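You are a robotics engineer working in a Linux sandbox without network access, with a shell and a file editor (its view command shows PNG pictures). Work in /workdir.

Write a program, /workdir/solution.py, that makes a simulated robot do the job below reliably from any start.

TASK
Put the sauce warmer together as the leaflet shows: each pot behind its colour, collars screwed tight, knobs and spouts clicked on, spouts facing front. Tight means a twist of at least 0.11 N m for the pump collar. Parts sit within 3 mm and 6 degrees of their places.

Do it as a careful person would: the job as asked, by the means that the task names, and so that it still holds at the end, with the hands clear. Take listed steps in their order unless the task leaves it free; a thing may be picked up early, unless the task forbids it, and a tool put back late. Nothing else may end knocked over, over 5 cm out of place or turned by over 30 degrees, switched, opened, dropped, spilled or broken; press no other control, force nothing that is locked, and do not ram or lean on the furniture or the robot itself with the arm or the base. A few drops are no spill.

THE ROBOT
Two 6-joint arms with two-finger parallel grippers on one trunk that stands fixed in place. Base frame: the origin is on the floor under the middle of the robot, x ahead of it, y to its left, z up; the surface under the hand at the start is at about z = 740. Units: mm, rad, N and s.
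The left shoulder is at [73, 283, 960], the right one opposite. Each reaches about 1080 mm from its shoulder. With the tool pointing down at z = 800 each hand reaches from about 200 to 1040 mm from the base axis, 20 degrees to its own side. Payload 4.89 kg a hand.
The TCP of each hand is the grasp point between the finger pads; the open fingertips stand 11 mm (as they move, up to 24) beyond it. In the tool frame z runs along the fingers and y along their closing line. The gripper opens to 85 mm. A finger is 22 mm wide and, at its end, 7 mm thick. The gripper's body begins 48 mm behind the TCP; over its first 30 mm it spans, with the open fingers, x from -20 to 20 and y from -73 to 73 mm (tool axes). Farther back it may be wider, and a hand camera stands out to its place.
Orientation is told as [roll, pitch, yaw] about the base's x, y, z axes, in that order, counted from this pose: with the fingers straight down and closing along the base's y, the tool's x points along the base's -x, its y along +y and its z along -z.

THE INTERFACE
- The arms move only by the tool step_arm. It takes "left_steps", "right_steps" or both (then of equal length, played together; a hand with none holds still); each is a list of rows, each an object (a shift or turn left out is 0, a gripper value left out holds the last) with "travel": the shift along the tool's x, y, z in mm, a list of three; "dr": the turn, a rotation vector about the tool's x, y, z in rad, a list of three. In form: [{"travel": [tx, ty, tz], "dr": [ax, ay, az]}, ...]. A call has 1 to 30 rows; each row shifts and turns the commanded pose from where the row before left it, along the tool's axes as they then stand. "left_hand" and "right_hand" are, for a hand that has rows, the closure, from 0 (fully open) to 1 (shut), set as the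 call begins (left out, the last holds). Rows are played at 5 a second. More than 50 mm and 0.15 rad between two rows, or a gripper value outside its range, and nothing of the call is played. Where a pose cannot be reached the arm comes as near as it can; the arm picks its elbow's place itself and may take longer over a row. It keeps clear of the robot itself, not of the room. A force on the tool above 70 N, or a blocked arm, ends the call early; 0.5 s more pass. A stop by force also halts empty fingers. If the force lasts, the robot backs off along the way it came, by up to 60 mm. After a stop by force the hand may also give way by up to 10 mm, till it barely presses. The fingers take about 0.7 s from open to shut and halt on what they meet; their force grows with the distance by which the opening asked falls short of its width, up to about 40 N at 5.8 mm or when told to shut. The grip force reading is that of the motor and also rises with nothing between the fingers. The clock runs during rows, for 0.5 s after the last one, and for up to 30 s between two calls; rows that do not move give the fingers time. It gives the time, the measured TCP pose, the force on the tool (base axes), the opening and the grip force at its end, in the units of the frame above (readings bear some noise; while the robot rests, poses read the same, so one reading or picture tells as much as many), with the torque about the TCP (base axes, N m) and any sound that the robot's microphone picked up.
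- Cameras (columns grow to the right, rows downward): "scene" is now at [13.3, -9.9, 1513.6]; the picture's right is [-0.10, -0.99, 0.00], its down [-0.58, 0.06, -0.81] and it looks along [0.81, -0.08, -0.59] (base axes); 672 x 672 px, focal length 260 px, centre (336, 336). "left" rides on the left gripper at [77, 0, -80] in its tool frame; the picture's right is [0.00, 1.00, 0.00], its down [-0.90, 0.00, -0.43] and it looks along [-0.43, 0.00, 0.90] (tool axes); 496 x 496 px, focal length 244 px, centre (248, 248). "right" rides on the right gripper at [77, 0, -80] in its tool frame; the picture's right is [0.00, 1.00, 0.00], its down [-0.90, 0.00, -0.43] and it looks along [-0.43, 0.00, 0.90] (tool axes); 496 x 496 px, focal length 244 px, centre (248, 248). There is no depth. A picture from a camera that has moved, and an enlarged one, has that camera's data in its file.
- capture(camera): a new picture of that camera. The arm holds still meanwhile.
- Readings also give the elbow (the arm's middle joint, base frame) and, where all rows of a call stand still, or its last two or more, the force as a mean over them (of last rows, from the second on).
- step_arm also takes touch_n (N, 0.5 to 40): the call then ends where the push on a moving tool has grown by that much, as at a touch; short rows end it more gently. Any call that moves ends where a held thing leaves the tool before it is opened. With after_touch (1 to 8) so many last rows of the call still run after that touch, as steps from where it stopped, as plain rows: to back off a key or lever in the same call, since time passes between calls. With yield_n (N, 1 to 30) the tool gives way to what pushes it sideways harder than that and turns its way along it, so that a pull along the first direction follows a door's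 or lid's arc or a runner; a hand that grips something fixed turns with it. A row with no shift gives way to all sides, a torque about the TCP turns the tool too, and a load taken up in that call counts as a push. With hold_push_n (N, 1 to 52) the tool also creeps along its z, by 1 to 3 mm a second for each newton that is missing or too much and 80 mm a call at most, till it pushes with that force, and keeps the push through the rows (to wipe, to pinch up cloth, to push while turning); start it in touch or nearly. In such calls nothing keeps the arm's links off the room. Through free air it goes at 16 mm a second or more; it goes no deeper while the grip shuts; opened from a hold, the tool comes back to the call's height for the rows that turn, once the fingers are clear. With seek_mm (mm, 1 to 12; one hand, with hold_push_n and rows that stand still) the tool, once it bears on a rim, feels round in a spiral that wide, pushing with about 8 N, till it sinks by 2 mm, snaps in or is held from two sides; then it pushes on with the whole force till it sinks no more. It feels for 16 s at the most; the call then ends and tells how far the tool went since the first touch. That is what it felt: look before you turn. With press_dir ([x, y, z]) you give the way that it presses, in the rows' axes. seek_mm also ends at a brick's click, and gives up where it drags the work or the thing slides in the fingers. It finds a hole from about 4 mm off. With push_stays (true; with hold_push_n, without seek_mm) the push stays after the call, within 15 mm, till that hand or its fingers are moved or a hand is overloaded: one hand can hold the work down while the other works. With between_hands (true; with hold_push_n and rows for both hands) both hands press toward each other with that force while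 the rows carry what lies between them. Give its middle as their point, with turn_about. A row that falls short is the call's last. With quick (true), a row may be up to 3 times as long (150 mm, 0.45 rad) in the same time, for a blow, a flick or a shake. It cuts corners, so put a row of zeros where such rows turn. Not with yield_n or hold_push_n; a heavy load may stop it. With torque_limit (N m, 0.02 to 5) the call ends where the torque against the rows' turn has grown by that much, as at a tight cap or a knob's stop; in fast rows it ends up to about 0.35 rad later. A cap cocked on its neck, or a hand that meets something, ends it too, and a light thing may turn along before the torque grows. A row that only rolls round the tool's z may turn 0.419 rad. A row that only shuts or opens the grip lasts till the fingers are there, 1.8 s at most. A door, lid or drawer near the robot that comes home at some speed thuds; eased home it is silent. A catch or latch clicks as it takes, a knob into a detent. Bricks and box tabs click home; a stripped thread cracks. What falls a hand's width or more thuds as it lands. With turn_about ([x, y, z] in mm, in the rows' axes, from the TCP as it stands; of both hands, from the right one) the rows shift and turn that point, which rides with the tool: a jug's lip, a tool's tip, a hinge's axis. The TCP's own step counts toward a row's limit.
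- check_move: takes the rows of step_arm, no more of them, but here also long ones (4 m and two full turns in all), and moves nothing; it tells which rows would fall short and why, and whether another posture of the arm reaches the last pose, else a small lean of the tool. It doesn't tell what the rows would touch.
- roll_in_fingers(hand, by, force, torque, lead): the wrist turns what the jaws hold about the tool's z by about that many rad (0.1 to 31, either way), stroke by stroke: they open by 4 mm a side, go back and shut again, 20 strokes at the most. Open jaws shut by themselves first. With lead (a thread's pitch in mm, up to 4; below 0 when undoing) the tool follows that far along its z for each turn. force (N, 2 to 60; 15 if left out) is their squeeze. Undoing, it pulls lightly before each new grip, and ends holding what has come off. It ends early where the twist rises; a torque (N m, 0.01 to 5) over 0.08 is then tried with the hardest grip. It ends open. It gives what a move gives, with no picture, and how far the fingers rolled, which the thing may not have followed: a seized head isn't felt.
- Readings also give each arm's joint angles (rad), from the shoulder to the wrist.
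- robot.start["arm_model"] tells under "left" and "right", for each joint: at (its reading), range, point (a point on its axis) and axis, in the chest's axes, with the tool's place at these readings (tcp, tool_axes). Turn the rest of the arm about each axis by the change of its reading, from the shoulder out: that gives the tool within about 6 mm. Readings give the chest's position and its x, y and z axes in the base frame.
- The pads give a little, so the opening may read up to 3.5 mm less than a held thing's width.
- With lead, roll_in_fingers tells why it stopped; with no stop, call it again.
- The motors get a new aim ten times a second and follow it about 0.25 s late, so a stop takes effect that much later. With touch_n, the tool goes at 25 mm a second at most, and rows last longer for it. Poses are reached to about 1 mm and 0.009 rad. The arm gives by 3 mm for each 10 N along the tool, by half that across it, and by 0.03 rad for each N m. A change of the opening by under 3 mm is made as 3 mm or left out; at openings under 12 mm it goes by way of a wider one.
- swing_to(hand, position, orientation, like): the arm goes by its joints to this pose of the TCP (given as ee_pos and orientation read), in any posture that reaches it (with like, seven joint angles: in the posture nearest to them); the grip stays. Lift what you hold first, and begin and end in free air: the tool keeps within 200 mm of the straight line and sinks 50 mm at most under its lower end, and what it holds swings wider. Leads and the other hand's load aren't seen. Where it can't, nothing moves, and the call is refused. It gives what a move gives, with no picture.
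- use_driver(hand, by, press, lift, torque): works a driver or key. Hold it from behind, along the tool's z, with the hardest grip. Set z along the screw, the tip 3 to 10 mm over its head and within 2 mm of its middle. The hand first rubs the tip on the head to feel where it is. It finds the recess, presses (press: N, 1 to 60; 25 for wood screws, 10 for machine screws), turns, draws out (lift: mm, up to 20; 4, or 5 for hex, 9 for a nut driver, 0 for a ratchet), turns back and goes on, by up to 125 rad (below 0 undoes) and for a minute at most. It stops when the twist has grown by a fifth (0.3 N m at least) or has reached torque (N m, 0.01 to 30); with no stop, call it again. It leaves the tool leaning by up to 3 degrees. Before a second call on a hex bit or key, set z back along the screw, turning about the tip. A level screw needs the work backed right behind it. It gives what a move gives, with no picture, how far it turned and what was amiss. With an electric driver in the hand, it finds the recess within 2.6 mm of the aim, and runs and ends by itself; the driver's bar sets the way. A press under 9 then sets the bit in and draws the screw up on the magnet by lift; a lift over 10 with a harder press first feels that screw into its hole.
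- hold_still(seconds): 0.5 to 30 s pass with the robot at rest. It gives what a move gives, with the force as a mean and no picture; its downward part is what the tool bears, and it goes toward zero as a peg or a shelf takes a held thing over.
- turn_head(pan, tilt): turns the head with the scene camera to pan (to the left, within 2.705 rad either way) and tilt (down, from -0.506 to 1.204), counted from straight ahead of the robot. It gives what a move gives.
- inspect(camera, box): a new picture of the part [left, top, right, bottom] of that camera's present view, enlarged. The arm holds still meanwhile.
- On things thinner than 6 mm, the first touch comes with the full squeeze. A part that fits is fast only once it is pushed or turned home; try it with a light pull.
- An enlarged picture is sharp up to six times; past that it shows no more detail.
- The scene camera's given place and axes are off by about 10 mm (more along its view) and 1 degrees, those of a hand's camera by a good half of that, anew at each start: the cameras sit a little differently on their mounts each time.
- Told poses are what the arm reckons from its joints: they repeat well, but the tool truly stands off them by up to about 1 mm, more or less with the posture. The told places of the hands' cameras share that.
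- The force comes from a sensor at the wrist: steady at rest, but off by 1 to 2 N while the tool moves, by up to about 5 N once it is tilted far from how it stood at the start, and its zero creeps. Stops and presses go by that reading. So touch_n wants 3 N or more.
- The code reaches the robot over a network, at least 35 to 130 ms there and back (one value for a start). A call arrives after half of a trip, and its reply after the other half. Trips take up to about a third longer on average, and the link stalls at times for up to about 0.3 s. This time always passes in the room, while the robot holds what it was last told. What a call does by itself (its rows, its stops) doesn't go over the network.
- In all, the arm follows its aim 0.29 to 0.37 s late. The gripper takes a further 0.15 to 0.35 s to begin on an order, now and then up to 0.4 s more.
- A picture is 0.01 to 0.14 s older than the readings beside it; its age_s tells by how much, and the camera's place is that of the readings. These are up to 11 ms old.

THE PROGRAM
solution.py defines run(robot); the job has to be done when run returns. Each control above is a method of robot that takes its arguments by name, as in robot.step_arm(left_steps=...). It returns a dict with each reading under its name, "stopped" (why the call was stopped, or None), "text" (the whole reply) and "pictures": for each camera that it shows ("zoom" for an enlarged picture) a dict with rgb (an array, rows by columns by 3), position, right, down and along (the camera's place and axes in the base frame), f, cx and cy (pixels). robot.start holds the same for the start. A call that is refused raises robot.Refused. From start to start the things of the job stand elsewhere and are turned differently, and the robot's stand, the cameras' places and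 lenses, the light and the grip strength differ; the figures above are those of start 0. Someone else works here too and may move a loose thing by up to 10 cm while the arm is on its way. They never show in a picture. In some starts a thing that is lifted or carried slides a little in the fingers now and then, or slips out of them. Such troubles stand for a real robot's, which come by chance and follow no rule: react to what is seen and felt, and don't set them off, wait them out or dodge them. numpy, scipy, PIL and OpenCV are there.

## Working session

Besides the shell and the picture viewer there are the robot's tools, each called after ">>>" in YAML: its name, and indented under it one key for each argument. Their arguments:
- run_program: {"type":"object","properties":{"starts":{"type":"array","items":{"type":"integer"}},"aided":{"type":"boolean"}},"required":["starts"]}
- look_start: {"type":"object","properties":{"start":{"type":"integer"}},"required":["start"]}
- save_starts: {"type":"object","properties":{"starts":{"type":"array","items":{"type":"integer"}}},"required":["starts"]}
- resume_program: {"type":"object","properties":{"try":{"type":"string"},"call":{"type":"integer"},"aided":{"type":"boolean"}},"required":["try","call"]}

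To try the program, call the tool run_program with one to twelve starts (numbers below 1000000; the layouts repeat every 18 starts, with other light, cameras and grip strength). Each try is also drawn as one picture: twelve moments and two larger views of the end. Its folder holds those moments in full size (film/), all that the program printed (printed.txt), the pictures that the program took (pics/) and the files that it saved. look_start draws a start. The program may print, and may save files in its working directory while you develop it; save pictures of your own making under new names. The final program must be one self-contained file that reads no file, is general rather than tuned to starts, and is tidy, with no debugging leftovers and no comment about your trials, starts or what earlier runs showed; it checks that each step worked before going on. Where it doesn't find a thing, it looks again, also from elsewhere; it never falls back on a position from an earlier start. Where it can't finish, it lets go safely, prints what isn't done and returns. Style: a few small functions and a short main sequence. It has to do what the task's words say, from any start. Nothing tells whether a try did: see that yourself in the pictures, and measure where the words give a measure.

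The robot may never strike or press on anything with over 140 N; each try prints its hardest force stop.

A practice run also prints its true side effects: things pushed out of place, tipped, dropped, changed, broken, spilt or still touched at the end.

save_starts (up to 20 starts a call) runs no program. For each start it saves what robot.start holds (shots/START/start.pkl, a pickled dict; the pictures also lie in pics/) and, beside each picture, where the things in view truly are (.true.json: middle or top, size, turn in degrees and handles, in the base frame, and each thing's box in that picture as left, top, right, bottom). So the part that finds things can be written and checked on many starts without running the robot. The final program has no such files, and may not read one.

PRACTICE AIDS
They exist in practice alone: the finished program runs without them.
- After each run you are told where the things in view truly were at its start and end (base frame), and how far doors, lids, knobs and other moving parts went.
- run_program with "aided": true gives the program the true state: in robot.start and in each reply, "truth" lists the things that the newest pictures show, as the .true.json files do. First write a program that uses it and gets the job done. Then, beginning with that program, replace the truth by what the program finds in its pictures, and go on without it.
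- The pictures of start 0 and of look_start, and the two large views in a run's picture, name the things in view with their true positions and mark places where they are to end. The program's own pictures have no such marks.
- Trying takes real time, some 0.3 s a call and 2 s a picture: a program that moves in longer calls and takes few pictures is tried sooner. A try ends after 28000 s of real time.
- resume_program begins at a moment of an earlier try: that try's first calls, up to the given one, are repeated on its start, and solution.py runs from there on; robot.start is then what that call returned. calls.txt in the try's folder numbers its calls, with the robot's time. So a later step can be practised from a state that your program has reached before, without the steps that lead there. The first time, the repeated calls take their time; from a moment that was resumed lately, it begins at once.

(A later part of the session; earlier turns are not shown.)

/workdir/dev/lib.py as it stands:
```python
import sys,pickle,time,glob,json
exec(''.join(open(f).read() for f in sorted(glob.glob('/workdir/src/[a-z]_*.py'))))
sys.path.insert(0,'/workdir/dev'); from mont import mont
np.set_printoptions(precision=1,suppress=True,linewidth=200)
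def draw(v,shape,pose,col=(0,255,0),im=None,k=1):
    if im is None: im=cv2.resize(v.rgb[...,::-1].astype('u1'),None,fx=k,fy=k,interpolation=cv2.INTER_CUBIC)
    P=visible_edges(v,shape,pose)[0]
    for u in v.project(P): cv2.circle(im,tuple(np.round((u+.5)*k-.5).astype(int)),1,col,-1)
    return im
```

>>> run_program:
  starts: [27,28,29,30,31,32,33,34]
  aided: true

```text
start 27: the program crashed; ended at 3200 s after 1152 calls; force stops 0; side effects: none; picture: runs/023_start27/film.png
truly, at the start (base frame, mm): sauce warmer housing middle [876.0, 48.0, 780.0], turned -76.0 degrees; brown sauce pot middle [916.0, -160.0, 790.0], turned -93.0 degrees; pump body middle [946.0, 426.0, 801.0], turned 91.0 degrees; pump spring middle [698.0, 53.0, 775.0], turned 171.0 degrees; plunger middle [840.0, 304.0, 786.0], turned -87.0 degrees; orange sauce pot middle [978.0, 291.0, 790.0], turned -84.0 degrees; pump body middle [993.0, -316.0, 801.0], turned 87.0 degrees; pump spring middle [735.0, -409.0, 775.0], turned 117.0 degrees; plunger middle [770.0, -242.0, 786.0], turned -89.0 degrees; pump collar middle [705.0, 124.0, 748.0], turned -180.0 degrees; spout middle [812.0, 354.0, 785.0], turned -87.0 degrees; pump knob middle [684.0, 189.0, 753.0], turned -134.0 degrees; pump collar middle [702.0, -53.0, 748.0], turned -72.0 degrees; spout middle [745.0, -294.0, 785.0], turned -89.0 degrees; pump knob middle [694.0, -139.0, 753.0], turned -95.0 degrees; draining block middle [770.0, -242.0, 768.0], turned -89.0 degrees
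truly, at the end (base frame, mm): sauce warmer housing middle [876.0, 48.0, 780.0], turned -76.0 degrees; brown sauce pot middle [862.0, 107.0, 802.0], turned -79.0 degrees; pump body middle [946.0, 426.0, 801.0], turned 91.0 degrees; pump spring middle [698.0, 53.0, 775.0], turned 171.0 degrees; plunger middle [840.0, 304.0, 786.0], turned -87.0 degrees; orange sauce pot middle [891.0, -11.0, 802.0], turned -98.0 degrees; pump body middle [993.0, -316.0, 801.0], turned 87.0 degrees; pump spring middle [735.0, -409.0, 775.0], turned 117.0 degrees; plunger middle [770.0, -242.0, 786.0], turned -89.0 degrees; pump collar middle [705.0, 124.0, 748.0], turned -180.0 degrees; spout middle [812.0, 354.0, 785.0], turned -87.0 degrees; pump knob middle [684.0, 189.0, 753.0], turned -134.0 degrees; pump collar middle [702.0, -53.0, 748.0], turned -72.0 degrees; spout middle [745.0, -294.0, 785.0], turned -89.0 degrees; pump knob middle [694.0, -139.0, 753.0], turned -95.0 degrees; draining block middle [770.0, -242.0, 768.0], turned -89.0 degrees
the fingers do not hold the pot.
a pot is nowhere to be seen.
a pot is nowhere to be seen.
a pot is nowhere to be seen.
a pot is nowhere to be seen.
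time cap

start 28: the program ran to its end; ended at 2164 s after 998 calls; force stops 0; side effects: none; picture: runs/023_start28/film.png
truly, at the start (base frame, mm): sauce warmer housing middle [875.0, 20.0, 780.0], turned -92.0 degrees; brown sauce pot middle [907.0, -197.0, 790.0], turned -93.0 degrees; pump body middle [889.0, 481.0, 801.0], turned -76.0 degrees; pump spring middle [1053.0, 303.0, 775.0], turned -63.0 degrees; plunger middle [794.0, 326.0, 786.0], turned -80.0 degrees; orange sauce pot middle [907.0, 276.0, 790.0], turned -87.0 degrees; pump body middle [977.0, -421.0, 801.0], turned 4.0 degrees; pump spring middle [954.0, -295.0, 775.0], turned 34.0 degrees; plunger middle [777.0, -234.0, 786.0], turned -75.0 degrees; pump collar middle [720.0, 83.0, 748.0], turned -68.0 degrees; spout middle [759.0, 372.0, 785.0], turned -80.0 degrees; pump knob middle [686.0, 214.0, 753.0], turned 2.0 degrees; pump collar middle [736.0, -16.0, 748.0], turned -122.0 degrees; spout middle [765.0, -291.0, 785.0], turned -75.0 degrees; pump knob middle [676.0, -85.0, 753.0], turned -98.0 degrees; draining block middle [794.0, 326.0, 768.0], turned -80.0 degrees
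truly, at the end (base frame, mm): sauce warmer housing middle [875.0, 20.0, 780.0], turned -92.0 degrees; brown sauce pot middle [878.0, 79.0, 802.0], turned -49.0 degrees; pump body middle [879.0, 79.0, 819.0], turned -91.0 degrees; pump spring middle [879.0, 78.0, 797.0], turned -46.0 degrees; plunger middle [879.0, 78.0, 874.0], turned -78.0 degrees; orange sauce pot middle [874.0, -39.0, 802.0], turned -103.0 degrees; pump body middle [874.0, -39.0, 819.0], turned -93.0 degrees; plunger middle [873.0, -38.0, 874.0], turned -62.0 degrees; pump collar middle [879.0, 79.0, 876.0], turned -52.0 degrees; spout middle [819.0, 80.0, 878.0], turned -92.0 degrees; pump knob middle [879.0, 78.0, 918.0], turned 0.0 degrees; pump collar middle [874.0, -39.0, 876.0], turned -126.0 degrees; spout middle [814.0, -36.0, 878.0], turned -93.0 degrees; pump knob middle [873.0, -38.0, 918.0], turned -98.0 degrees
the fingers do not hold the pot.
the fingers do not hold the pump body.
the fingers do not hold the pump body.
the fingers do not hold the spout.
the fingers do not hold the spout.

start 29: the program ran to its end; ended at 2152 s after 1058 calls; force stops 0; side effects: none; picture: runs/023_start29/film.png
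truly, at the start (base frame, mm): sauce warmer housing middle [836.0, 102.0, 780.0], turned -79.0 degrees; brown sauce pot middle [890.0, -130.0, 790.0], turned 21.0 degrees; pump body middle [912.0, 467.0, 801.0], turned 59.0 degrees; pump spring middle [613.0, 305.0, 775.0], turned 83.0 degrees; plunger middle [782.0, 392.0, 786.0], turned -99.0 degrees; orange sauce pot middle [901.0, 330.0, 790.0], turned -95.0 degrees; pump body middle [947.0, -282.0, 801.0], turned -129.0 degrees; pump spring middle [801.0, -210.0, 775.0], turned 48.0 degrees; plunger middle [743.0, -137.0, 786.0], turned -91.0 degrees; pump collar middle [699.0, 226.0, 748.0], turned -65.0 degrees; spout middle [765.0, 447.0, 785.0], turned -99.0 degrees; pump knob middle [617.0, 139.0, 753.0], turned -82.0 degrees; pump collar middle [649.0, 15.0, 748.0], turned 163.0 degrees; spout middle [717.0, -188.0, 785.0], turned -91.0 degrees; pump knob middle [655.0, -73.0, 753.0], turned -98.0 degrees; draining block middle [743.0, -137.0, 768.0], turned -91.0 degrees
truly, at the end (base frame, mm): sauce warmer housing middle [836.0, 102.0, 780.0], turned -79.0 degrees; brown sauce pot middle [824.0, 161.0, 802.0], turned 37.0 degrees; pump body middle [823.0, 160.0, 819.0], turned -72.0 degrees; pump spring middle [823.0, 160.0, 797.0], turned 121.0 degrees; plunger middle [823.0, 160.0, 874.0], turned -101.0 degrees; orange sauce pot middle [848.0, 42.0, 802.0], turned -115.0 degrees; pump body middle [848.0, 41.0, 819.0], turned -79.0 degrees; plunger middle [849.0, 41.0, 874.0], turned -89.0 degrees; pump collar middle [848.0, 41.0, 876.0], turned -66.0 degrees; spout middle [765.0, 145.0, 878.0], turned -80.0 degrees; pump knob middle [823.0, 160.0, 918.0], turned -71.0 degrees; pump collar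 middle [823.0, 160.0, 876.0], turned -177.0 degrees; spout middle [790.0, 30.0, 878.0], turned -79.0 degrees; pump knob middle [849.0, 41.0, 918.0], turned -87.0 degrees
the fingers do not hold the pot.
the fingers do not hold the pump body.
the fingers do not hold the pump body.
the fingers do not hold the pump body.
the fingers do not hold the pump body.
the fingers do not hold the spring.
the arm did not get where it was sent.
the fingers do not hold the collar.
the fingers do not hold the spout.
the fingers do not hold the spout.
the fingers do not hold the spout.
the fingers do not hold the knob.

start 30: the program crashed; ended at 3220 s after 755 calls; force stops 0; side effects: none; picture: runs/023_start30/film.png
truly, at the start (base frame, mm): sauce warmer housing middle [873.0, 32.0, 780.0], turned -77.0 degrees; brown sauce pot middle [923.0, -219.0, 790.0], turned -110.0 degrees; pump body middle [901.0, 483.0, 801.0], turned -5.0 degrees; pump spring middle [822.0, 443.0, 775.0], turned 161.0 degrees; plunger middle [809.0, 285.0, 786.0], turned -95.0 degrees; orange sauce pot middle [914.0, 292.0, 790.0], turned -120.0 degrees; pump body middle [790.0, -364.0, 801.0], turned 117.0 degrees; pump spring middle [669.0, 15.0, 775.0], turned 74.0 degrees; plunger middle [798.0, -208.0, 786.0], turned -84.0 degrees; pump collar middle [690.0, 83.0, 748.0], turned -73.0 degrees; spout middle [787.0, 338.0, 785.0], turned -95.0 degrees; pump knob middle [727.0, 215.0, 753.0], turned -67.0 degrees; pump collar middle [742.0, 21.0, 748.0], turned -91.0 degrees; spout middle [778.0, -262.0, 785.0], turned -84.0 degrees; pump knob middle [725.0, -112.0, 753.0], turned -145.0 degrees; draining block middle [798.0, -208.0, 768.0], turned -84.0 degrees
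truly, at the end (base frame, mm): sauce warmer housing middle [873.0, 32.0, 780.0], turned -77.0 degrees; brown sauce pot middle [861.0, 92.0, 802.0], turned -96.0 degrees; pump body middle [861.0, 92.0, 819.0], turned -77.0 degrees; pump spring middle [860.0, 91.0, 797.0], turned 167.0 degrees; plunger middle [809.0, 285.0, 786.0], turned -95.0 degrees; orange sauce pot middle [888.0, -26.0, 802.0], turned -132.0 degrees; pump body middle [887.0, -26.0, 819.0], turned -78.0 degrees; pump spring middle [697.0, 38.0, 750.0], turned 129.0 degrees; plunger middle [798.0, -208.0, 786.0], turned -84.0 degrees; pump collar middle [690.0, 83.0, 748.0], turned -73.0 degrees; spout middle [787.0, 338.0, 785.0], turned -95.0 degrees; pump knob middle [727.0, 215.0, 753.0], turned -67.0 degrees; pump collar middle [742.0, 21.0, 748.0], turned -91.0 degrees; spout middle [778.0, -262.0, 785.0], turned -84.0 degrees; pump knob middle [725.0, -112.0, 753.0], turned -145.0 degrees; draining block middle [798.0, -208.0, 768.0], turned -84.0 degrees
the pot is not where it was.
the fingers do not hold the pot.
the fingers do not hold the spring.
a spring is nowhere to be seen.
a spring is nowhere to be seen.
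time cap

start 31: the program ran to its end; ended at 838 s after 479 calls; force stops 0; side effects: none; picture: runs/023_start31/film.png
truly, at the start (base frame, mm): sauce warmer housing middle [853.0, -24.0, 780.0], turned -73.0 degrees; brown sauce pot middle [880.0, -243.0, 790.0], turned -98.0 degrees; pump body middle [963.0, 364.0, 801.0], turned 14.0 degrees; pump spring middle [817.0, 366.0, 775.0], turned 132.0 degrees; plunger middle [714.0, 262.0, 786.0], turned -77.0 degrees; orange sauce pot middle [863.0, 208.0, 790.0], turned 10.0 degrees; pump body middle [893.0, -404.0, 801.0], turned 124.0 degrees; pump spring middle [626.0, -182.0, 775.0], turned -164.0 degrees; plunger middle [766.0, -307.0, 786.0], turned -96.0 degrees; pump collar middle [642.0, 0.0, 748.0], turned -104.0 degrees; spout middle [677.0, 306.0, 785.0], turned -77.0 degrees; pump knob middle [639.0, 139.0, 753.0], turned -72.0 degrees; pump collar middle [667.0, -61.0, 748.0], turned 172.0 degrees; spout middle [735.0, -355.0, 785.0], turned -96.0 degrees; pump knob middle [678.0, -198.0, 753.0], turned -56.0 degrees; draining block middle [714.0, 262.0, 768.0], turned -77.0 degrees
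truly, at the end (base frame, mm): sauce warmer housing middle [853.0, -24.0, 780.0], turned -73.0 degrees; brown sauce pot middle [835.0, 33.0, 802.0], turned -110.0 degrees; pump body middle [835.0, 33.0, 819.0], turned -73.0 degrees; pump spring middle [834.0, 32.0, 797.0], turned 129.0 degrees; plunger middle [834.0, 34.0, 874.0], turned -88.0 degrees; orange sauce pot middle [871.0, -81.0, 802.0], turned -16.0 degrees; pump body middle [871.0, -81.0, 819.0], turned -73.0 degrees; pump spring middle [871.0, -81.0, 797.0], turned -133.0 degrees; plunger middle [952.0, -300.0, 749.0], turned -18.0 degrees; pump collar middle [642.0, 0.0, 748.0], turned -104.0 degrees; spout middle [677.0, 306.0, 785.0], turned -77.0 degrees; pump knob middle [639.0, 139.0, 753.0], turned -72.0 degrees; pump collar middle [667.0, -61.0, 748.0], turned 172.0 degrees; spout middle [735.0, -355.0, 785.0], turned -96.0 degrees; pump knob middle [678.0, -198.0, 753.0], turned -56.0 degrees
the fingers do not hold the pump body.
the pump body is not where it was.
the fingers do not hold the plunger.
no hand can take the plunger.
no hand can take the plunger.
no hand can take the plunger.
no hand can take the plunger.
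no hand can take the plunger.
no hand can take the plunger.
no hand can take the plunger.
Not done: it has been tried often enough.

start 32: the program ran to its end; ended at 1774 s after 799 calls; force stops 0; side effects: none; picture: runs/023_start32/film.png
truly, at the start (base frame, mm): sauce warmer housing middle [847.0, -24.0, 780.0], turned -90.0 degrees; brown sauce pot middle [887.0, -246.0, 790.0], turned -94.0 degrees; pump body middle [698.0, 430.0, 801.0], turned -119.0 degrees; pump spring middle [837.0, 351.0, 775.0], turned 122.0 degrees; plunger middle [768.0, 232.0, 786.0], turned -79.0 degrees; orange sauce pot middle [903.0, 225.0, 790.0], turned -71.0 degrees; pump body middle [882.0, -377.0, 801.0], turned 25.0 degrees; pump spring middle [738.0, -163.0, 775.0], turned -58.0 degrees; plunger middle [751.0, -313.0, 786.0], turned -99.0 degrees; pump collar middle [708.0, 20.0, 748.0], turned -74.0 degrees; spout middle [733.0, 278.0, 785.0], turned -79.0 degrees; pump knob middle [630.0, 137.0, 753.0], turned -36.0 degrees; pump collar middle [796.0, -187.0, 748.0], turned -89.0 degrees; spout middle [717.0, -360.0, 785.0], turned -99.0 degrees; pump knob middle [632.0, -133.0, 753.0], turned -67.0 degrees; draining block middle [751.0, -313.0, 768.0], turned -99.0 degrees
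truly, at the end (base frame, mm): sauce warmer housing middle [847.0, -24.0, 780.0], turned -90.0 degrees; brown sauce pot middle [847.0, 35.0, 802.0], turned -81.0 degrees; pump body middle [846.0, 35.0, 819.0], turned -88.0 degrees; pump spring middle [847.0, 35.0, 797.0], turned -147.0 degrees; plunger middle [847.0, 35.0, 874.0], turned -86.0 degrees; orange sauce pot middle [848.0, -84.0, 802.0], turned -83.0 degrees; pump body middle [849.0, -84.0, 819.0], turned -87.0 degrees; pump spring middle [848.0, -84.0, 797.0], turned -87.0 degrees; plunger middle [849.0, -84.0, 874.0], turned 28.0 degrees; pump collar middle [846.0, 35.0, 876.0], turned -75.0 degrees; spout middle [787.0, 34.0, 878.0], turned -90.0 degrees; pump knob middle [849.0, -85.0, 918.0], turned -53.0 degrees; pump collar middle [849.0, -84.0, 876.0], turned -134.0 degrees; spout middle [789.0, -86.0, 878.0], turned -91.0 degrees; pump knob middle [847.0, 35.0, 918.0], turned -64.0 degrees
the fingers do not hold the spring.
the fingers do not hold the spring.
the fingers do not hold the plunger.
the fingers do not hold the collar.
the fingers do not hold the collar.
the fingers do not hold the spout.

start 33: the program ran to its end; ended at 1511 s after 633 calls; force stops 0; side effects: none; picture: runs/023_start33/film.png
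truly, at the start (base frame, mm): sauce warmer housing middle [894.0, 176.0, 780.0], turned -103.0 degrees; brown sauce pot middle [952.0, -42.0, 790.0], turned -97.0 degrees; pump body middle [958.0, 596.0, 801.0], turned 149.0 degrees; pump spring middle [674.0, 66.0, 775.0], turned -125.0 degrees; plunger middle [829.0, 421.0, 786.0], turned -97.0 degrees; orange sauce pot middle [935.0, 408.0, 790.0], turned -82.0 degrees; pump body middle [883.0, -247.0, 801.0], turned -41.0 degrees; pump spring middle [774.0, -188.0, 775.0], turned -130.0 degrees; plunger middle [842.0, -68.0, 786.0], turned -94.0 degrees; pump collar middle [745.0, 266.0, 748.0], turned 58.0 degrees; spout middle [810.0, 476.0, 785.0], turned -97.0 degrees; pump knob middle [663.0, 374.0, 753.0], turned -98.0 degrees; pump collar middle [701.0, 192.0, 748.0], turned 171.0 degrees; spout middle [813.0, -117.0, 785.0], turned -94.0 degrees; pump knob middle [767.0, 2.0, 753.0], turned -11.0 degrees; draining block middle [829.0, 421.0, 768.0], turned -97.0 degrees
truly, at the end (base frame, mm): sauce warmer housing middle [894.0, 176.0, 780.0], turned -103.0 degrees; brown sauce pot middle [908.0, 234.0, 802.0], turned -93.0 degrees; pump body middle [909.0, 234.0, 819.0], turned -103.0 degrees; pump spring middle [883.0, 117.0, 797.0], turned 107.0 degrees; plunger middle [909.0, 233.0, 874.0], turned -102.0 degrees; orange sauce pot middle [882.0, 117.0, 802.0], turned -95.0 degrees; pump body middle [883.0, 117.0, 819.0], turned -103.0 degrees; plunger middle [883.0, 117.0, 874.0], turned -88.0 degrees; pump collar middle [883.0, 117.0, 876.0], turned 45.0 degrees; spout middle [818.0, 474.0, 775.0], turned -95.0 degrees; pump knob middle [663.0, 374.0, 753.0], turned -98.0 degrees; pump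 collar middle [909.0, 234.0, 876.0], turned 175.0 degrees; spout middle [851.0, 247.0, 878.0], turned -103.0 degrees; pump knob middle [767.0, 2.0, 753.0], turned -11.0 degrees
the fingers do not hold the spring.
the fingers do not hold the spout.
no hand can take the spout.
no hand can take the spout.
no hand can take the spout.
no hand can take the spout.
no hand can take the spout.
no hand can take the spout.
no hand can take the spout.
Not done: it has been tried often enough.

start 34: the program ran to its end; ended at 2520 s after 1094 calls; force stops 0; side effects: none; picture: runs/023_start34/film.png
truly, at the start (base frame, mm): sauce warmer housing middle [872.0, 90.0, 780.0], turned -90.0 degrees; brown sauce pot middle [881.0, -105.0, 790.0], turned -78.0 degrees; pump body middle [968.0, 502.0, 801.0], turned -68.0 degrees; pump spring middle [895.0, 246.0, 775.0], turned -24.0 degrees; plunger middle [817.0, 329.0, 786.0], turned -95.0 degrees; orange sauce pot middle [922.0, 334.0, 790.0], turned -98.0 degrees; pump body middle [917.0, -270.0, 801.0], turned 34.0 degrees; pump spring middle [765.0, -296.0, 775.0], turned 41.0 degrees; plunger middle [753.0, -176.0, 786.0], turned -101.0 degrees; pump collar middle [705.0, 184.0, 748.0], turned 52.0 degrees; spout middle [796.0, 383.0, 785.0], turned -95.0 degrees; pump knob middle [722.0, 292.0, 753.0], turned 159.0 degrees; pump collar middle [734.0, 66.0, 748.0], turned -97.0 degrees; spout middle [718.0, -223.0, 785.0], turned -101.0 degrees; pump knob middle [688.0, 4.0, 753.0], turned -89.0 degrees; draining block middle [817.0, 329.0, 768.0], turned -95.0 degrees
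truly, at the end (base frame, mm): sauce warmer housing middle [872.0, 90.0, 780.0], turned -90.0 degrees; brown sauce pot middle [873.0, 149.0, 802.0], turned -63.0 degrees; pump body middle [874.0, 148.0, 819.0], turned -90.0 degrees; pump spring middle [873.0, 148.0, 797.0], turned 20.0 degrees; plunger middle [874.0, 148.0, 874.0], turned -100.0 degrees; orange sauce pot middle [873.0, 29.0, 802.0], turned -100.0 degrees; pump body middle [874.0, 28.0, 819.0], turned -90.0 degrees; plunger middle [874.0, 28.0, 874.0], turned -73.0 degrees; pump collar middle [874.0, 148.0, 876.0], turned 57.0 degrees; spout middle [814.0, 148.0, 878.0], turned -90.0 degrees; pump knob middle [874.0, 148.0, 918.0], turned 160.0 degrees; pump collar middle [874.0, 28.0, 876.0], turned -101.0 degrees; spout middle [814.0, 27.0, 878.0], turned -89.0 degrees; pump knob middle [874.0, 28.0, 918.0], turned -89.0 degrees
the fingers do not hold the pump body.
the fingers do not hold the plunger.
the fingers do not hold the plunger.
the fingers do not hold the collar.
the fingers do not hold the collar.
the fingers do not hold the spout.
```

```bash
cd /workdir; cat dev/lg.sh; grep -n "TROUBLE\|DROP\|CRASH" runs/023_start27/log.txt | head; echo; grep -v "^\[[0-9|]*\]    \." runs/023_start27/log.txt | grep -v TRUTH | sed -n 18,75p | cut -c1-220
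```

```text
#!/bin/bash
# lg.sh run from to  : log lines with call numbers in [from,to]
awk -v a=$2 -v b=$3 '{n=substr($1,2)+0} n>=a && n<=b' /workdir/runs/$1/log.txt | sed -e 's/moved \[[^]]*\] //' -e 's/|[0-9]*\] */] /' -e 's/refit //' -e 's/pump //' -e 's/  | T / T/' -e 's/, /,/g' -e 's/stopped in row \([0-9]*\) ([a-z ]*):/row\1/' -e 's/the torque grew by the amount asked/TORQUE/' | cut -c1-${4:-190}
71:[74|140] !!! TROUBLE the fingers do not hold the pot
285:[302|772] !!! TROUBLE a pot is nowhere to be seen
499:[530|1442] !!! TROUBLE a pot is nowhere to be seen
715:[760|2116] !!! TROUBLE a pot is nowhere to be seen
929:[988|2751] !!! TROUBLE a pot is nowhere to be seen
1086:[1152|3200] !!! CRASH Traceback (most recent call last):

[35|56] unlikeness (915.7,-160.3,740.0 y0.1 l0.0) left 1.48
[36|56] unlikeness (977.5,290.8,740.0 y0.1 l0.0) right 0.93
[36|56] > pick_up right cost 0.5 tilt 0.50 world 0.50 w4 at [ 16. -40.  80.] yaw 0.26 spin 0.0 (915.7,-160.3,740.0 y0.1 l0.0)
[39|78]   refit pot 12 (915.9,-160.5,740.0 y0.1 l0.1) moved [ 0.26 -0.23  0.04] q0.99  | T d(-0.1,-0.6,0.0) y-3 l0
[41|80]   refit pot 13 (916.0,-160.6,739.8 y0.6 l0.1) moved [ 0.05 -0.12 -0.2 ] q0.98  | T d(-0.0,-0.7,-0.2) y-3 l0
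[47|91]   see_held pot 14 (861.0,107.3,855.8 y14.3 l1.8) moved [-0.39  1.08  0.86] q0.99  | T d(0.8,-0.3,-0.2) y12 l2
[49|91]   refit housing 15 (876.8,47.8,739.8 y13.9 l0.1) moved [ 0.49 -0.01 -0.19] q0.98  | T d(0.7,-0.2,-1.8) y14 l0
[57|107]   refit pot 16 (861.9,106.0,751.8 y14.4 l0.0) moved [-0.21  0.03  0.05] q0.99  | T d(-0.0,-1.0,-0.2) y11 l0
[57|107] > install pot right
[57|107] > pick_up left cost 0.4 tilt 0.38 world 0.38 w4 at [ -7. -43.  79.] yaw -0.26 spin -0.52 (977.5,290.8,740.0 y0.1 l0.0)
[61|121]   refit pot 17 (977.6,290.6,740.4 y0.1 l0.1) moved [ 0.14 -0.13  0.36] q1.00  | T d(-0.4,-0.4,0.4) y6 l0
[63|122]   refit pot 18 (977.6,290.2,740.0 y-0.4 l0.0) moved [ 0.01 -0.38 -0.38] q1.00  | T d(-0.4,-0.8,-0.0) y6 l0
[69|134]   see_held pot 19 (888.8,-10.5,855.3 y-16.7 l1.0) moved [-0.55  0.15  0.28] q0.99  | T d(-0.0,-0.6,0.3) y-9 l1
[71|134]   refit housing 20 (876.9,47.9,739.6 y14.0 l0.1) moved [ 0.11  0.1  -0.23] q0.91  | T d(0.8,-0.2,-2.1) y14 l0
[74|140] !!! TROUBLE the fingers do not hold the pot
[74|140] > back_off 
[78|149] > review 
[79|149]   refit housing 21 (877.0,47.7,739.6 y13.9 l0.1) moved [ 0.15 -0.13  0.05] q0.82  | T d(1.0,-0.3,-2.0) y14 l0
[80|149]   refit draining block 22 (839.5,303.6,740.0 y2.9 l0.1) moved [-0.2  -0.03  0.03] q0.99 
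[81|149]   refit draining block 23 (770.6,-242.3,739.9 y0.6 l0.1) moved [-0.02  0.07 -0.06] q0.97 
[82|149]   refit pump body 24 (993.4,-315.5,740.0 y-1.7 l0.0) moved [ 0.06  0.01 -0.03] q0.83  | T d(0.4,0.5,-0.0) y177 l0
[83|149]   refit pump body 25 (945.6,425.6,740.0 y-7.2 l0.0) moved [ 0.04 -0.05 -0.04] q0.82  | T d(-0.4,-0.4,-0.0) y-179 l0
[84|149]   refit spring 26 (735.9,-409.3,740.0 y-0.0 l0.1) moved [ 0.3  -0.02  0.02] q0.83  | T d(1.0,-0.3,-0.4) y-153 l0
[85|149]   refit spring 27 (698.0,52.3,740.0 y0.0 l0.1) moved [0.24 0.15 0.01] q0.78  | T d(0.0,-0.7,-0.4) y-99 l0
[86|149]   refit plunger 28 (770.6,-242.3,744.0 y0.6 l0.0) moved [ 0.    0.   -0.02] q0.88  | T d(0.6,-0.3,0.5) y1 l0
[87|149]   refit plunger 29 (839.7,303.6,744.0 y2.9 l0.0) moved [ 0.07  0.01 -0.01] q0.95  | T d(-0.3,-0.4,0.5) y3 l0
[88|149]   refit collar 30 (705.0,123.6,740.0 y0.1 l0.0) moved [ 0.09 -0.05  0.01] q0.95  | T d(-0.0,-0.4,0.0) y-90 l0
[89|149]   refit collar 31 (702.1,-52.9,740.0 y-0.2 l0.0) moved [ 0.11 -0.02  0.01] q0.95  | T d(0.1,0.1,0.0) y18 l0
[90|149]   refit spout 32 (836.9,355.5,764.0 y2.8 l0.0) moved [-0.07 -0.    0.01] q0.91  | T d(-0.5,0.3,-1.5) y3 l0
[91|149]   refit spout 33 (771.0,-294.3,764.0 y0.7 l0.1) moved [-0.15  0.05  0.01] q0.88  | T d(0.5,-0.6,-1.5) y1 l0
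[92|149]   refit knob 34 (694.7,-139.1,739.9 y-0.3 l0.1) moved [ 0.11 -0.   -0.06] q0.96  | T d(0.7,-0.1,-0.4) y-5 l0
[93|149]   refit knob 35 (683.9,188.2,739.9 y0.1 l0.1) moved [ 0.11 -0.01 -0.06] q0.96  | T d(-0.1,-0.8,-0.4) y-44 l0
[93|149] > take_stock 
[101|149] sights [36, 37, 38, 39, 40, 41, 42, 43]
[101|149] gather pot [0.53, 0.49, 0.26, 0.22]
[101|149] > hunt 
[105|165]   likely pot 44 [893. -11.] 7s (892.2,-13.1,916.5 y0.0 l180.0)  | T d(1.2,-2.1,64.5) y-8 l0
[111|180]   sure 0.16 lacks
[111|180]   see_around pot 45 (847.1,-15.3,919.8 y5.0 l151.2) moved [-45.07  -2.23   3.33] q0.45  | T d(-19.8,-3.2,74.0) y-8 l0
[117|198]   sure 0.17 lacks
[117|198]   see_around pot 46 (1056.3,-173.8,785.4 y98.1 l90.2) moved [ 57.51 -53.21 -55.71] q0.45  | T d(158.5,-113.3,-16.8) y-8 l0
[123|216]   sure 0.11 lacks
[123|216]   see_around pot 47 (928.9,12.3,925.4 y-150.6 l151.5) moved [ 13.44 -48.94  41.47] q0.37  | T d(17.2,11.5,79.4) y-8 l0
[123|216] > hunt 
[127|229]   likely pot 48 [980. -40.] 7s (891.2,-10.0,916.5 y0.0 l180.0)  | T d(0.2,1.0,64.5) y-8 l0
[133|243]   sure 0.16 lacks
[133|243]   see_around pot 49 (898.3,6.9,919.9 y-120.4 l165.7) moved [ 7.18 16.94  3.35] q0.45  | T d(2.8,6.5,69.4) y-8 l0
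[140|269]   sure 0.14 lacks
[140|269]   see_around pot 50 (1007.0,89.0,826.1 y-63.8 l117.3) moved [-22.97  -1.56  44.53] q0.46  | T d(133.4,59.1,1.1) y-8 l0
[146|288]   sure 0.14 lacks
[146|288]   see_around pot 51 (895.9,-7.7,917.9 y-1.4 l176.3) moved [  1.9  -73.71  33.98] q0.40  | T d(1.7,3.3,66.0) y-8 l0
[146|288] > hunt 
[150|302]   likely pot 52 [700. -40.] 8s (872.2,72.4,903.7 y-171.4 l120.0)  | T d(-32.6,-41.1,76.7) y11 l0
[156|318]   sure 0.11 lacks
[156|318]   see_around pot 53 (887.5,94.9,897.3 y-160.9 l92.8) moved [15.3  22.54 -6.45] q0.39  | T d(-21.6,-28.4,92.9) y11 l0
[162|337]   sure 0.07 lacks
[162|337]   see_around pot 54 (835.8,42.8,848.3 y106.9 l44.8) moved [ 53.77 -60.75 -35.58] q0.31  | T d(-37.5,-30.8,81.8) y11 l0
[168|355]   sure 0.09 lacks
```

```bash
cd /workdir; grep -v "^\[[0-9|]*\]    \." runs/023_start30/log.txt | grep -v "TRUTH" | awk '/DROP spring/{f=1} f' | head -70 | cut -c1-220; grep "TRUTH review.*spring" runs/023_start30/log.txt | tail -4
```

```text
[218|372]   DROP spring (668.6,15.1,769.4 y-0.0 l0.2)
[220|375] !!! TROUBLE the fingers do not hold the spring
[220|375] > back_off 
[224|383] > review 
[225|383]   refit housing 94 (873.6,32.3,739.8 y13.1 l0.1) moved [0.15 0.01 0.03] q0.99  | T d(0.6,0.3,-1.8) y13 l0
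[226|383]   refit draining block 95 (807.1,284.3,740.1 y-4.3 l0.1) moved [-0.02  0.03  0.01] q0.95 
[227|383]   refit draining block 96 (799.0,-208.0,739.9 y6.1 l0.1) moved [ 0.04 -0.01 -0.03] q0.90 
[228|383]   refit spring 97 (821.0,443.4,739.9 y-0.0 l0.2) moved [-0.74 -0.5  -0.05] q0.83  | T d(-0.9,0.4,-0.5) y-109 l0
[229|383]   refit plunger 98 (807.2,284.4,744.0 y-4.4 l0.1) moved [ 0.02  0.02 -0.02] q0.94  | T d(-1.7,-0.7,0.5) y-5 l0
[230|383]   refit plunger 99 (799.0,-208.0,743.9 y6.0 l0.0) moved [ 0.02 -0.   -0.02] q0.94  | T d(1.0,-0.0,0.4) y6 l0
[231|383]   refit collar 100 (689.2,81.6,740.0 y-0.5 l0.1) moved [-0.01 -0.01  0.02] q0.96  | T d(-0.9,-1.4,0.0) y17 l0
[232|383]   refit collar 101 (741.4,20.2,739.9 y-0.5 l0.0) moved [ 0.02 -0.   -0.02] q0.99  | T d(-0.6,-0.8,-0.1) y-1 l0
[233|383]   refit spout 102 (804.3,-259.6,764.0 y6.2 l0.1) moved [-0.02  0.    0.01] q0.88  | T d(0.9,-0.4,-1.4) y6 l0
[234|383]   refit spout 103 (811.1,336.1,764.0 y-1.5 l0.0) moved [-0.02 -0.    0.  ] q0.60  | T d(-1.4,-1.2,-1.5) y-5 l0
[235|383]   refit knob 104 (725.7,-113.1,739.8 y-0.4 l0.2) moved [ 0.03 -0.   -0.06] q0.97  | T d(0.7,-1.1,-0.6) y-55 l0
[236|383]   refit knob 105 (725.9,213.8,739.8 y1.0 l0.1) moved [ 0.06  0.02 -0.05] q0.96  | T d(-1.1,-1.2,-0.5) y23 l0
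[236|383] > take_stock 
[244|383] sights [106, 107, 108, 109, 110, 111, 112, 113]
[244|383] gather spring [0.64, 0.27, 0.24, 0.21]
[244|383] > hunt 
[248|398]   likely spring 114 [671.  15.] 6s (725.7,20.2,744.0 y30.0 l30.0)  | T d(43.7,-9.2,24.0) y-141 l90
[254|413]   sure 0.03 lacks
[254|413]   see_around spring 115 (731.8,34.3,808.4 y-126.8 l174.4) moved [ 6.09 14.17 64.4 ] q0.15  | T d(37.3,-5.9,24.0) y-141 l90
[261|461]   sure 0.04 lacks
[261|461]   see_around spring 116 (782.8,-150.3,807.8 y-169.8 l169.9) moved [ 7.98  9.1  12.19] q0.19  | T d(82.3,-183.4,23.7) y-141 l90
[267|500]   sure 0.02 lacks
[267|500]   see_around spring 117 (795.0,83.5,797.6 y102.9 l135.1) moved [ 0.67  6.5  -7.04] q0.11  | T d(74.1,40.7,23.1) y-141 l90
[267|500] > hunt 
[271|536]   likely spring 118 [700. -40.] 12s (754.8,25.0,746.1 y21.2 l45.0)  | T d(80.6,-4.2,20.5) y-141 l90
[277|554]   sure 0.01 lacks
[277|554]   see_around spring 119 (735.1,41.0,746.5 y124.4 l89.8) moved [-19.69  15.99   0.41] q0.09  | T d(57.6,-25.6,-3.4) y-141 l90
[283|595]   sure 0.04 lacks
[283|595]   see_around spring 120 (824.7,-34.6,825.7 y-124.4 l75.7) moved [-9.47 22.91 30.08] q0.19  | T d(131.7,-105.9,84.2) y-141 l90
[289|635]   sure 0.04 lacks
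[289|635]   see_around spring 121 (738.2,35.0,741.7 y-30.9 l28.2) moved [11.47 17.97 -4.41] q0.20  | T d(32.4,-16.8,22.2) y-141 l90
[289|635] > hunt 
[293|670]   likely spring 122 [700. 260.] 14s (805.4,129.3,843.7 y15.0 l105.0)  | T d(140.7,99.9,84.8) y-141 l90
[300|698]   sure 0.02 lacks
[300|698]   see_around spring 123 (846.4,131.2,855.9 y90.2 l4.1) moved [40.97  1.9  12.17] q0.12  | T d(150.1,90.8,140.4) y-141 l90
[306|738]   sure 0.05 lacks
[306|738]   see_around spring 124 (825.3,240.1,750.5 y-76.5 l39.2) moved [ 33.62 -36.26  -3.28] q0.18  | T d(-14.9,-190.9,2.3) y-109 l0
[312|780]   sure 0.04 lacks
[312|780]   see_around spring 125 (709.4,212.9,806.6 y-149.6 l152.6) moved [-19.34  26.48  11.02] q0.23  | T d(28.2,172.7,25.9) y-141 l90
[312|780] > hunt 
[317|824]   likely spring 126 [980. -40.] 7s (1057.2,88.9,782.7 y154.3 l120.0)  | T d(333.2,63.9,15.4) y-141 l90
[324|850]   sure 0.11 lacks
[324|850]   see_around spring 127 (1011.2,110.4,746.2 y-40.7 l44.3) moved [-46.03  21.53 -36.52] q0.35  | T d(333.6,58.0,21.0) y-141 l90
[331|899]   sure 0.04 lacks
[331|899]   see_around spring 128 (1055.3,-79.5,781.9 y-50.1 l117.8) moved [-40.97   9.76  34.21] q0.18  | T d(377.8,-141.2,15.8) y-141 l90
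[337|940]   sure 0.03 lacks
[337|940]   see_around spring 129 (1078.0,-53.9,745.2 y-128.0 l43.1) moved [-8.51 15.54 -0.87] q0.17  | T d(366.3,-110.4,20.5) y-141 l90
[337|940] > hunt 
[341|978]   likely spring 130 [ 700. -340.] 12s (810.2,-189.5,807.6 y-169.4 l135.0)  | T d(89.1,-232.0,33.1) y-141 l90
[347|997]   sure 0.06 lacks
[347|997]   see_around spring 131 (797.5,-206.6,759.6 y23.5 l14.8) moved [-12.62 -17.16 -48.01] q0.24  | T d(92.1,-247.2,43.0) y-141 l90
[353|1038]   sure 0.06 lacks
[353|1038]   see_around spring 132 (779.7,-200.6,756.7 y-74.0 l28.8) moved [-10.46   0.89 -38.86] q0.25  | T d(74.5,-253.1,37.1) y-141 l90
[359|1079]   sure 0.04 lacks
[359|1079]   see_around spring 133 (787.8,-207.7,758.5 y117.8 l44.7) moved [ -3.41  -6.79 -11.57] q0.19  | T d(84.1,-269.1,33.1) y-141 l90
[359|1079] > hunt 
[364|1123]   likely spring 134 [980. 260.] 8s (1034.9,113.1,795.6 y148.2 l135.0)  | T d(317.1,87.9,21.1) y-141 l90
[370|1140]   sure 0.10 lacks
[370|1140]   see_around spring 135 (1049.6,97.9,746.4 y-164.8 l45.8) moved [ 14.73 -15.14 -49.2 ] q0.33  | T d(331.6,73.1,20.5) y-141 l90
[376|1181]   sure 0.11 lacks
[376|1181]   see_around spring 136 (1040.7,80.3,744.4 y148.7 l42.3) moved [-17.45 -25.17 -51.19] q0.36  | T d(323.5,53.9,20.0) y-141 l90
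[382|1222]   sure 0.06 lacks
[382|1222]   see_around spring 137 (878.7,151.4,860.3 y-99.5 l120.8) moved [ -1.17  12.86 -52.39] q0.26  | T d(199.4,89.5,92.6) y-141 l90
[382|1222] > hunt 
[387|1267]   likely spring 138 [ 980. -340.] 6s (1142.2,-382.5,795.6 y169.4 l135.0)  | T d(421.1,-416.0,21.1) y-141 l90
[393|1282]   sure 0.09 lacks
[471|1715]    TRUTH review pump spring [860.0, 91.0, 797.0] [762.0, 832.0] y 167.0 l 0
[471|1715]    TRUTH review pump spring [697.0, 38.0, 750.0] [736.0, 763.0] y 129.0 l 90
[702|3014]    TRUTH review pump spring [860.0, 91.0, 797.0] [762.0, 832.0] y 167.0 l 0
[702|3014]    TRUTH review pump spring [697.0, 38.0, 750.0] [736.0, 763.0] y 129.0 l 90
```

```bash
cd /workdir; dev/lg.sh 023_start27 58 78 250; echo; grep -h "left the tool" runs/0{16,17,18,19,20,21,22,23}_*/log.txt | wc -l; for r in runs/023_*; do echo $r; grep "DROP\|left the tool\|TROUBLE" $r/log.txt | cut -c1-170 | head -24; done
```

```text
[58] . l 1 hand=0.67 [377.6,598.0,1053.7] F [0.2,0.1,-0.6] M -0.02 w 27.9 
[59] . r 28 [380.0,-599.2,1053.4] F [0.9,-0.3,-0.1] M 0.03 w 27.9 
[60] . l 24 [961.5,250.8,941.5] F [0.3,0.1,0.1] M 0.03 w 27.9 
[61] pot 17 (977.6,290.6,740.4 y0.1 l0.1) q1.00 Td(-0.4,-0.4,0.4) y6 l0
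[62] . l 4 [961.8,250.1,881.6] F [-0.2,0.1,0.8] M 0.04 w 27.9 
[63] pot 18 (977.6,290.2,740.0 y-0.4 l0.0) q1.00 Td(-0.4,-0.8,-0.0) y6 l0
[64] . l 2 [961.9,250.0,881.6] F [-0.1,0.5,1.3] M 0.01 w 27.9 
[65] . l 14 touch=4 [960.9,250.0,842.6] F [0.4,0.6,0.9] M 0.0 w 27.9 
[66] . l 1 hand=1.0 [960.9,250.2,842.6] F [0.2,0.1,1.2] M 0.02 w 5.2 
[67] . l 4 [960.9,250.5,873.1] F [0.4,0.0,-0.8] M 0.01 w 5.2 
[68] . l 16 [861.8,-44.1,957.7] F [-0.1,0.5,-0.4] M 0.0 w 5.2 
[69] see_held pot 19 (888.8,-10.5,855.3 y-16.7 l1.0) q0.99 Td(-0.0,-0.6,0.3) y-9 l1
[71] housing 20 (876.9,47.9,739.6 y14.0 l0.1) q0.91 Td(0.8,-0.2,-2.1) y14 l0
[72] . l 3 [866.4,-43.7,934.3] F [0.2,-0.1,-0.2] M 0.04 w 5.2 
[73] . l 2 [866.3,-44.1,927.7] F [0.2,0.3,-0.1] M 0.01 w 5.2 
[74] . l 27 touch=4 [867.2,-44.4,891.4] F [0.4,0.4,0.4] M 0.01 w 0.0 row13 the held thing left the tool
[74] !!! TROUBLE the fingers do not hold the pot
[74] > back_off 
[75] . l 1 hand=0.81 [867.2,-44.4,891.4] F [0.7,0.1,0.6] M 0.01 w 16.0 
[76] . l 5 [866.8,-44.4,931.7] F [0.1,-0.1,-0.3] M 0.01 w 16.0 
[77] . l 27 [380.9,599.8,1055.3] F [-0.7,0.0,0.2] M 0.01 w 16.0 
[78] TRUTH review sauce warmer housing [876.0,48.0,780.0] [740.0,820.0] y -76.0 l 0
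[78] TRUTH review brown sauce pot [862.0,107.0,802.0] [752.0,852.0] y -79.0 l 0
[78] TRUTH review body [946.0,426.0,801.0] [740.0,862.0] y 91.0 l 0
[78] TRUTH review spring [698.0,53.0,775.0] [740.0,810.0] y 171.0 l 0
[78] TRUTH review plunger [840.0,304.0,786.0] [744.0,829.0] y -87.0 l 0
[78] TRUTH review orange sauce pot [891.0,-11.0,802.0] [752.0,852.0] y -98.0 l 0
[78] TRUTH review body [993.0,-316.0,801.0] [740.0,862.0] y 87.0 l 0
[78] TRUTH review spring [735.0,-409.0,775.0] [740.0,810.0] y 117.0 l 0
[78] TRUTH review plunger [770.0,-242.0,786.0] [744.0,829.0] y -89.0 l 0
[78] TRUTH review collar [705.0,124.0,748.0] [740.0,756.0] y -180.0 l 0
[78] TRUTH review spout [812.0,354.0,785.0] [764.0,806.0] y -87.0 l 0
[78] TRUTH review knob [684.0,189.0,753.0] [740.0,766.0] y -134.0 l 0
[78] TRUTH review collar [702.0,-53.0,748.0] [740.0,756.0] y -72.0 l 0
[78] TRUTH review spout [745.0,-294.0,785.0] [764.0,806.0] y -89.0 l 0
[78] TRUTH review knob [694.0,-139.0,753.0] [740.0,766.0] y -95.0 l 0
[78] > review 

13
runs/023_start27
[74|140]    . l 27 touch=4 [867.2, -44.4, 891.4] F [0.4, 0.4, 0.4] M 0.01 w 0.0 stopped in row 13 (left hand): the held thing left the tool
[74|140] !!! TROUBLE the fingers do not hold the pot
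[302|772] !!! TROUBLE a pot is nowhere to be seen
[530|1442] !!! TROUBLE a pot is nowhere to be seen
[760|2116] !!! TROUBLE a pot is nowhere to be seen
[988|2751] !!! TROUBLE a pot is nowhere to be seen
runs/023_start28
[52|109]   DROP pot (907.1,-197.3,768.9 y0.3 l0.1)
[54|112] !!! TROUBLE the fingers do not hold the pot
[162|294]    . l 18 [881.4, 441.3, 1004.7] F [-0.3, 0.0, -0.1] M 0.0 w 0.0 heard: thud; stopped in row 6 (left hand): the held thing left the tool
[162|294] !!! TROUBLE the fingers do not hold the pump body
[234|434]   DROP pump body (974.9,-421.0,769.7 y91.1 l0.5)
[236|437] !!! TROUBLE the fingers do not hold the pump body
[699|1410]   DROP spout (784.3,377.0,793.5 y9.9 l0.1)
[701|1413] !!! TROUBLE the fingers do not hold the spout
[833|1760]    . r 14 [788.9, -260.3, 929.7] F [1.3, -0.3, -0.1] M 0.0 w 0.0 stopped in row 5 (right hand): the held thing left the tool
[833|1760] !!! TROUBLE the fingers do not hold the spout
runs/023_start29
[46|88]   DROP pot (890.2,-129.7,874.6 y-0.0 l0.0)
[48|90] !!! TROUBLE the fingers do not hold the pot
[135|209]   DROP pump body (912.2,467.7,769.7 y149.1 l0.4)
[137|212] !!! TROUBLE the fingers do not hold the pump body
[203|379] !!! TROUBLE the fingers do not hold the pump body
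[308|611]    . r 4 [937.2, -283.2, 897.6] F [-0.2, -0.7, 0.3] M 0.03 w 0.0 stopped in row 4 (right hand): the held thing left the tool
[308|611] !!! TROUBLE the fingers do not hold the pump body
[354|690]   DROP pump body (945.5,-283.5,768.8 y-45.8 l0.1)
[356|694] !!! TROUBLE the fingers do not hold the pump body
[454|881]   DROP spring (807.0,-177.3,878.7 y1.5 l0.2)
[456|883] !!! TROUBLE the fingers do not hold the spring
[507|1003] !!! TROUBLE the arm did not get where it was sent
[670|1321]   DROP collar (699.2,225.3,875.0 y0.4 l0.6)
[672|1324] !!! TROUBLE the fingers do not hold the collar
[795|1564]    . l 4 [789.9, 444.1, 843.2] F [-0.4, 1.7, 0.1] M -0.02 w 0.0 stopped in row 4 (left hand): the held thing left the tool
[795|1564] !!! TROUBLE the fingers do not hold the spout
[838|1678]   DROP spout (804.2,449.2,801.9 y-6.9 l23.5)
[840|1680] !!! TROUBLE the fingers do not hold the spout
[900|1824]   DROP spout (742.3,-188.3,874.7 y-1.1 l0.3)
[902|1827] !!! TROUBLE the fingers do not hold the spout
[987|2032]   DROP knob (654.5,-72.5,874.7 y-1.5 l0.3)
[989|2035] !!! TROUBLE the fingers do not hold the knob
runs/023_start30
[63|124] !!! TROUBLE the pot is not where it was
[100|158]   DROP pot (917.9,348.5,875.1 y-0.6 l0.1)
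[102|161] !!! TROUBLE the fingers do not hold the pot
[218|372]   DROP spring (668.6,15.1,769.4 y-0.0 l0.2)
[220|375] !!! TROUBLE the fingers do not hold the spring
[467|1706] !!! TROUBLE a spring is nowhere to be seen
[698|2976] !!! TROUBLE a spring is nowhere to be seen
runs/023_start31
[124|241]    . r 28 [893.7, -393.6, 1001.9] F [-0.1, -0.5, 1.0] M -0.01 w 0.0 stopped in row 5 (right hand): the held thing left the tool
[124|241] !!! TROUBLE the fingers do not hold the pump body
[190|396] !!! TROUBLE the pump body is not where it was
[322|629]   DROP plunger (767.5,-306.4,875.9 y-6.5 l0.1)
[324|632] !!! TROUBLE the fingers do not hold the plunger
[367|704] !!! TROUBLE no hand can take the plunger
[381|722] !!! TROUBLE no hand can take the plunger
[392|722] !!! TROUBLE no hand can take the plunger
[421|760] !!! TROUBLE no hand can take the plunger
[453|810] !!! TROUBLE no hand can take the plunger
[467|829] !!! TROUBLE no hand can take the plunger
[478|829] !!! TROUBLE no hand can take the plunger
runs/023_start32
[142|298]   DROP spring (834.9,352.3,874.1 y-0.0 l0.1)
[144|302] !!! TROUBLE the fingers do not hold the spring
[230|523]   DROP spring (737.3,-162.2,770.4 y-0.0 l0.2)
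[232|526] !!! TROUBLE the fingers do not hold the spring
[361|848]   DROP plunger (749.4,-312.4,874.5 y-9.3 l0.0)
[363|852] !!! TROUBLE the fingers do not hold the plunger
[427|964]   DROP collar (707.1,21.2,769.9 y-0.7 l0.1)
[429|967] !!! TROUBLE the fingers do not hold the collar
[553|1229]   DROP collar (795.7,-186.6,770.0 y1.3 l0.1)
[555|1232] !!! TROUBLE the fingers do not hold the collar
[680|1492]   DROP spout (756.5,284.1,875.4 y10.6 l0.4)
[682|1496] !!! TROUBLE the fingers do not hold the spout
runs/023_start33
[156|306]   DROP spring (701.3,84.8,878.8 y2.0 l0.3)
[158|309] !!! TROUBLE the fingers do not hold the spring
[558|1392]   DROP spout (835.4,473.2,794.1 y-6.9 l0.3)
[560|1395] !!! TROUBLE the fingers do not hold the spout
[587|1454] !!! TROUBLE no hand can take the spout
[597|1483] !!! TROUBLE no hand can take the spout
[604|1483] !!! TROUBLE no hand can take the spout
[611|1483] !!! TROUBLE no hand can take the spout
[618|1483] !!! TROUBLE no hand can take the spout
[625|1483] !!! TROUBLE no hand can take the spout
[632|1483] !!! TROUBLE no hand can take the spout
runs/023_start34
[175|391]   DROP pump body (917.1,-269.0,769.7 y120.8 l0.1)
[177|394] !!! TROUBLE the fingers do not hold the pump body
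[343|780]   DROP plunger (817.9,329.0,773.7 y-4.8 l0.0)
[345|783] !!! TROUBLE the fingers do not hold the plunger
[546|1341]   DROP plunger (753.7,-175.7,875.1 y-0.1 l0.1)
[548|1344] !!! TROUBLE the fingers do not hold the plunger
[637|1535]   DROP collar (705.2,185.5,769.5 y0.3 l0.2)
[639|1539] !!! TROUBLE the fingers do not hold the collar
[789|1864]   DROP collar (735.4,67.4,769.9 y1.1 l0.1)
[791|1867] !!! TROUBLE the fingers do not hold the collar
[978|2252]   DROP spout (743.5,-227.2,875.0 y-10.9 l0.0)
[980|2256] !!! TROUBLE the fingers do not hold the spout
```

```bash
cd /workdir; cat dev/show.py; python3 dev/show.py 2 600 023_start30 114 115 >/dev/null 2>&1; ls dev
```

```text
exec(open('/workdir/dev/lib.py').read())
SH={s.name:s for s in (HOUSING,POT,BODY,SPRING,PLUNGER,COLLAR,SPOUT,KNOB,BLOCK,LEAFLET)}
def load(run,n):
    d=pickle.load(open(glob.glob(f'/workdir/runs/{run}/v/{int(n):03d}.pkl')[0],'rb')); vs=[]
    for v in d['views']:
        vs.append(View(dict(rgb=cv2.imdecode(v['png'],1),f=v['f'],cx=v['centre'][0]+.5,cy=v['centre'][1]+.5),v['camera'],v.get('focus'),[Thing(SH.get(n) or Shape('hand',boxes=b),p) for n,b,p in v['blockers']]))
    return d,vs,SH[d['shape']]
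if __name__=='__main__':
    cols,size=int(sys.argv[1]),int(sys.argv[2]); ims=[]
    for a in sys.argv[3:]:
        if '_' in a: run=a; continue
        d,vs,sh=load(run,a)
        for v in vs:
            v.blockers=[b for b in v.blockers if not(b.shape is sh and apart(b.pose,d['pose'])<8)]
            im=draw(v,sh,d['pose']) if d['tag']!='sight' else v.rgb[...,::-1].astype('u1')
            im=np.ascontiguousarray(im[::-1,::-1] if v.eye[2]<1400 else im); cv2.putText(im,f"{a} {d['tag']} {sh.name}",(4,20),0,.7,(0,255,255),2); ims.append(im)
    mont(ims,'/workdir/dev/m.png',cols,size)
all.png
base.py
bench.py
build.sh
cal0.py
data.py
debug.py
e1.py
e2.py
e3.py
e4.py
e5.py
e6.py
e7.py
e8.py
e9.py
ed.py
f1.py
f2.py
f3.py
f4.py
f5.py
f6.py
f7.py
f8.py
falls.py
g1.py
g2.py
g3.py
g4.py
g5.py
g6.py
g7.py
g8.py
geo.py
kin0.py
last.sh
lg.sh
lib.py
m.png
mont.py
o1.txt
o2.txt
rect.py
show.py
src_013
src_016
src_019
src_021
t1.py
t10.py
t2.py
t3.py
t4.py
t5.py
t6.py
t7.py
t8.py
t9.py
x_data.py
x_data2.py
x_drop.py
x_offset.py
```

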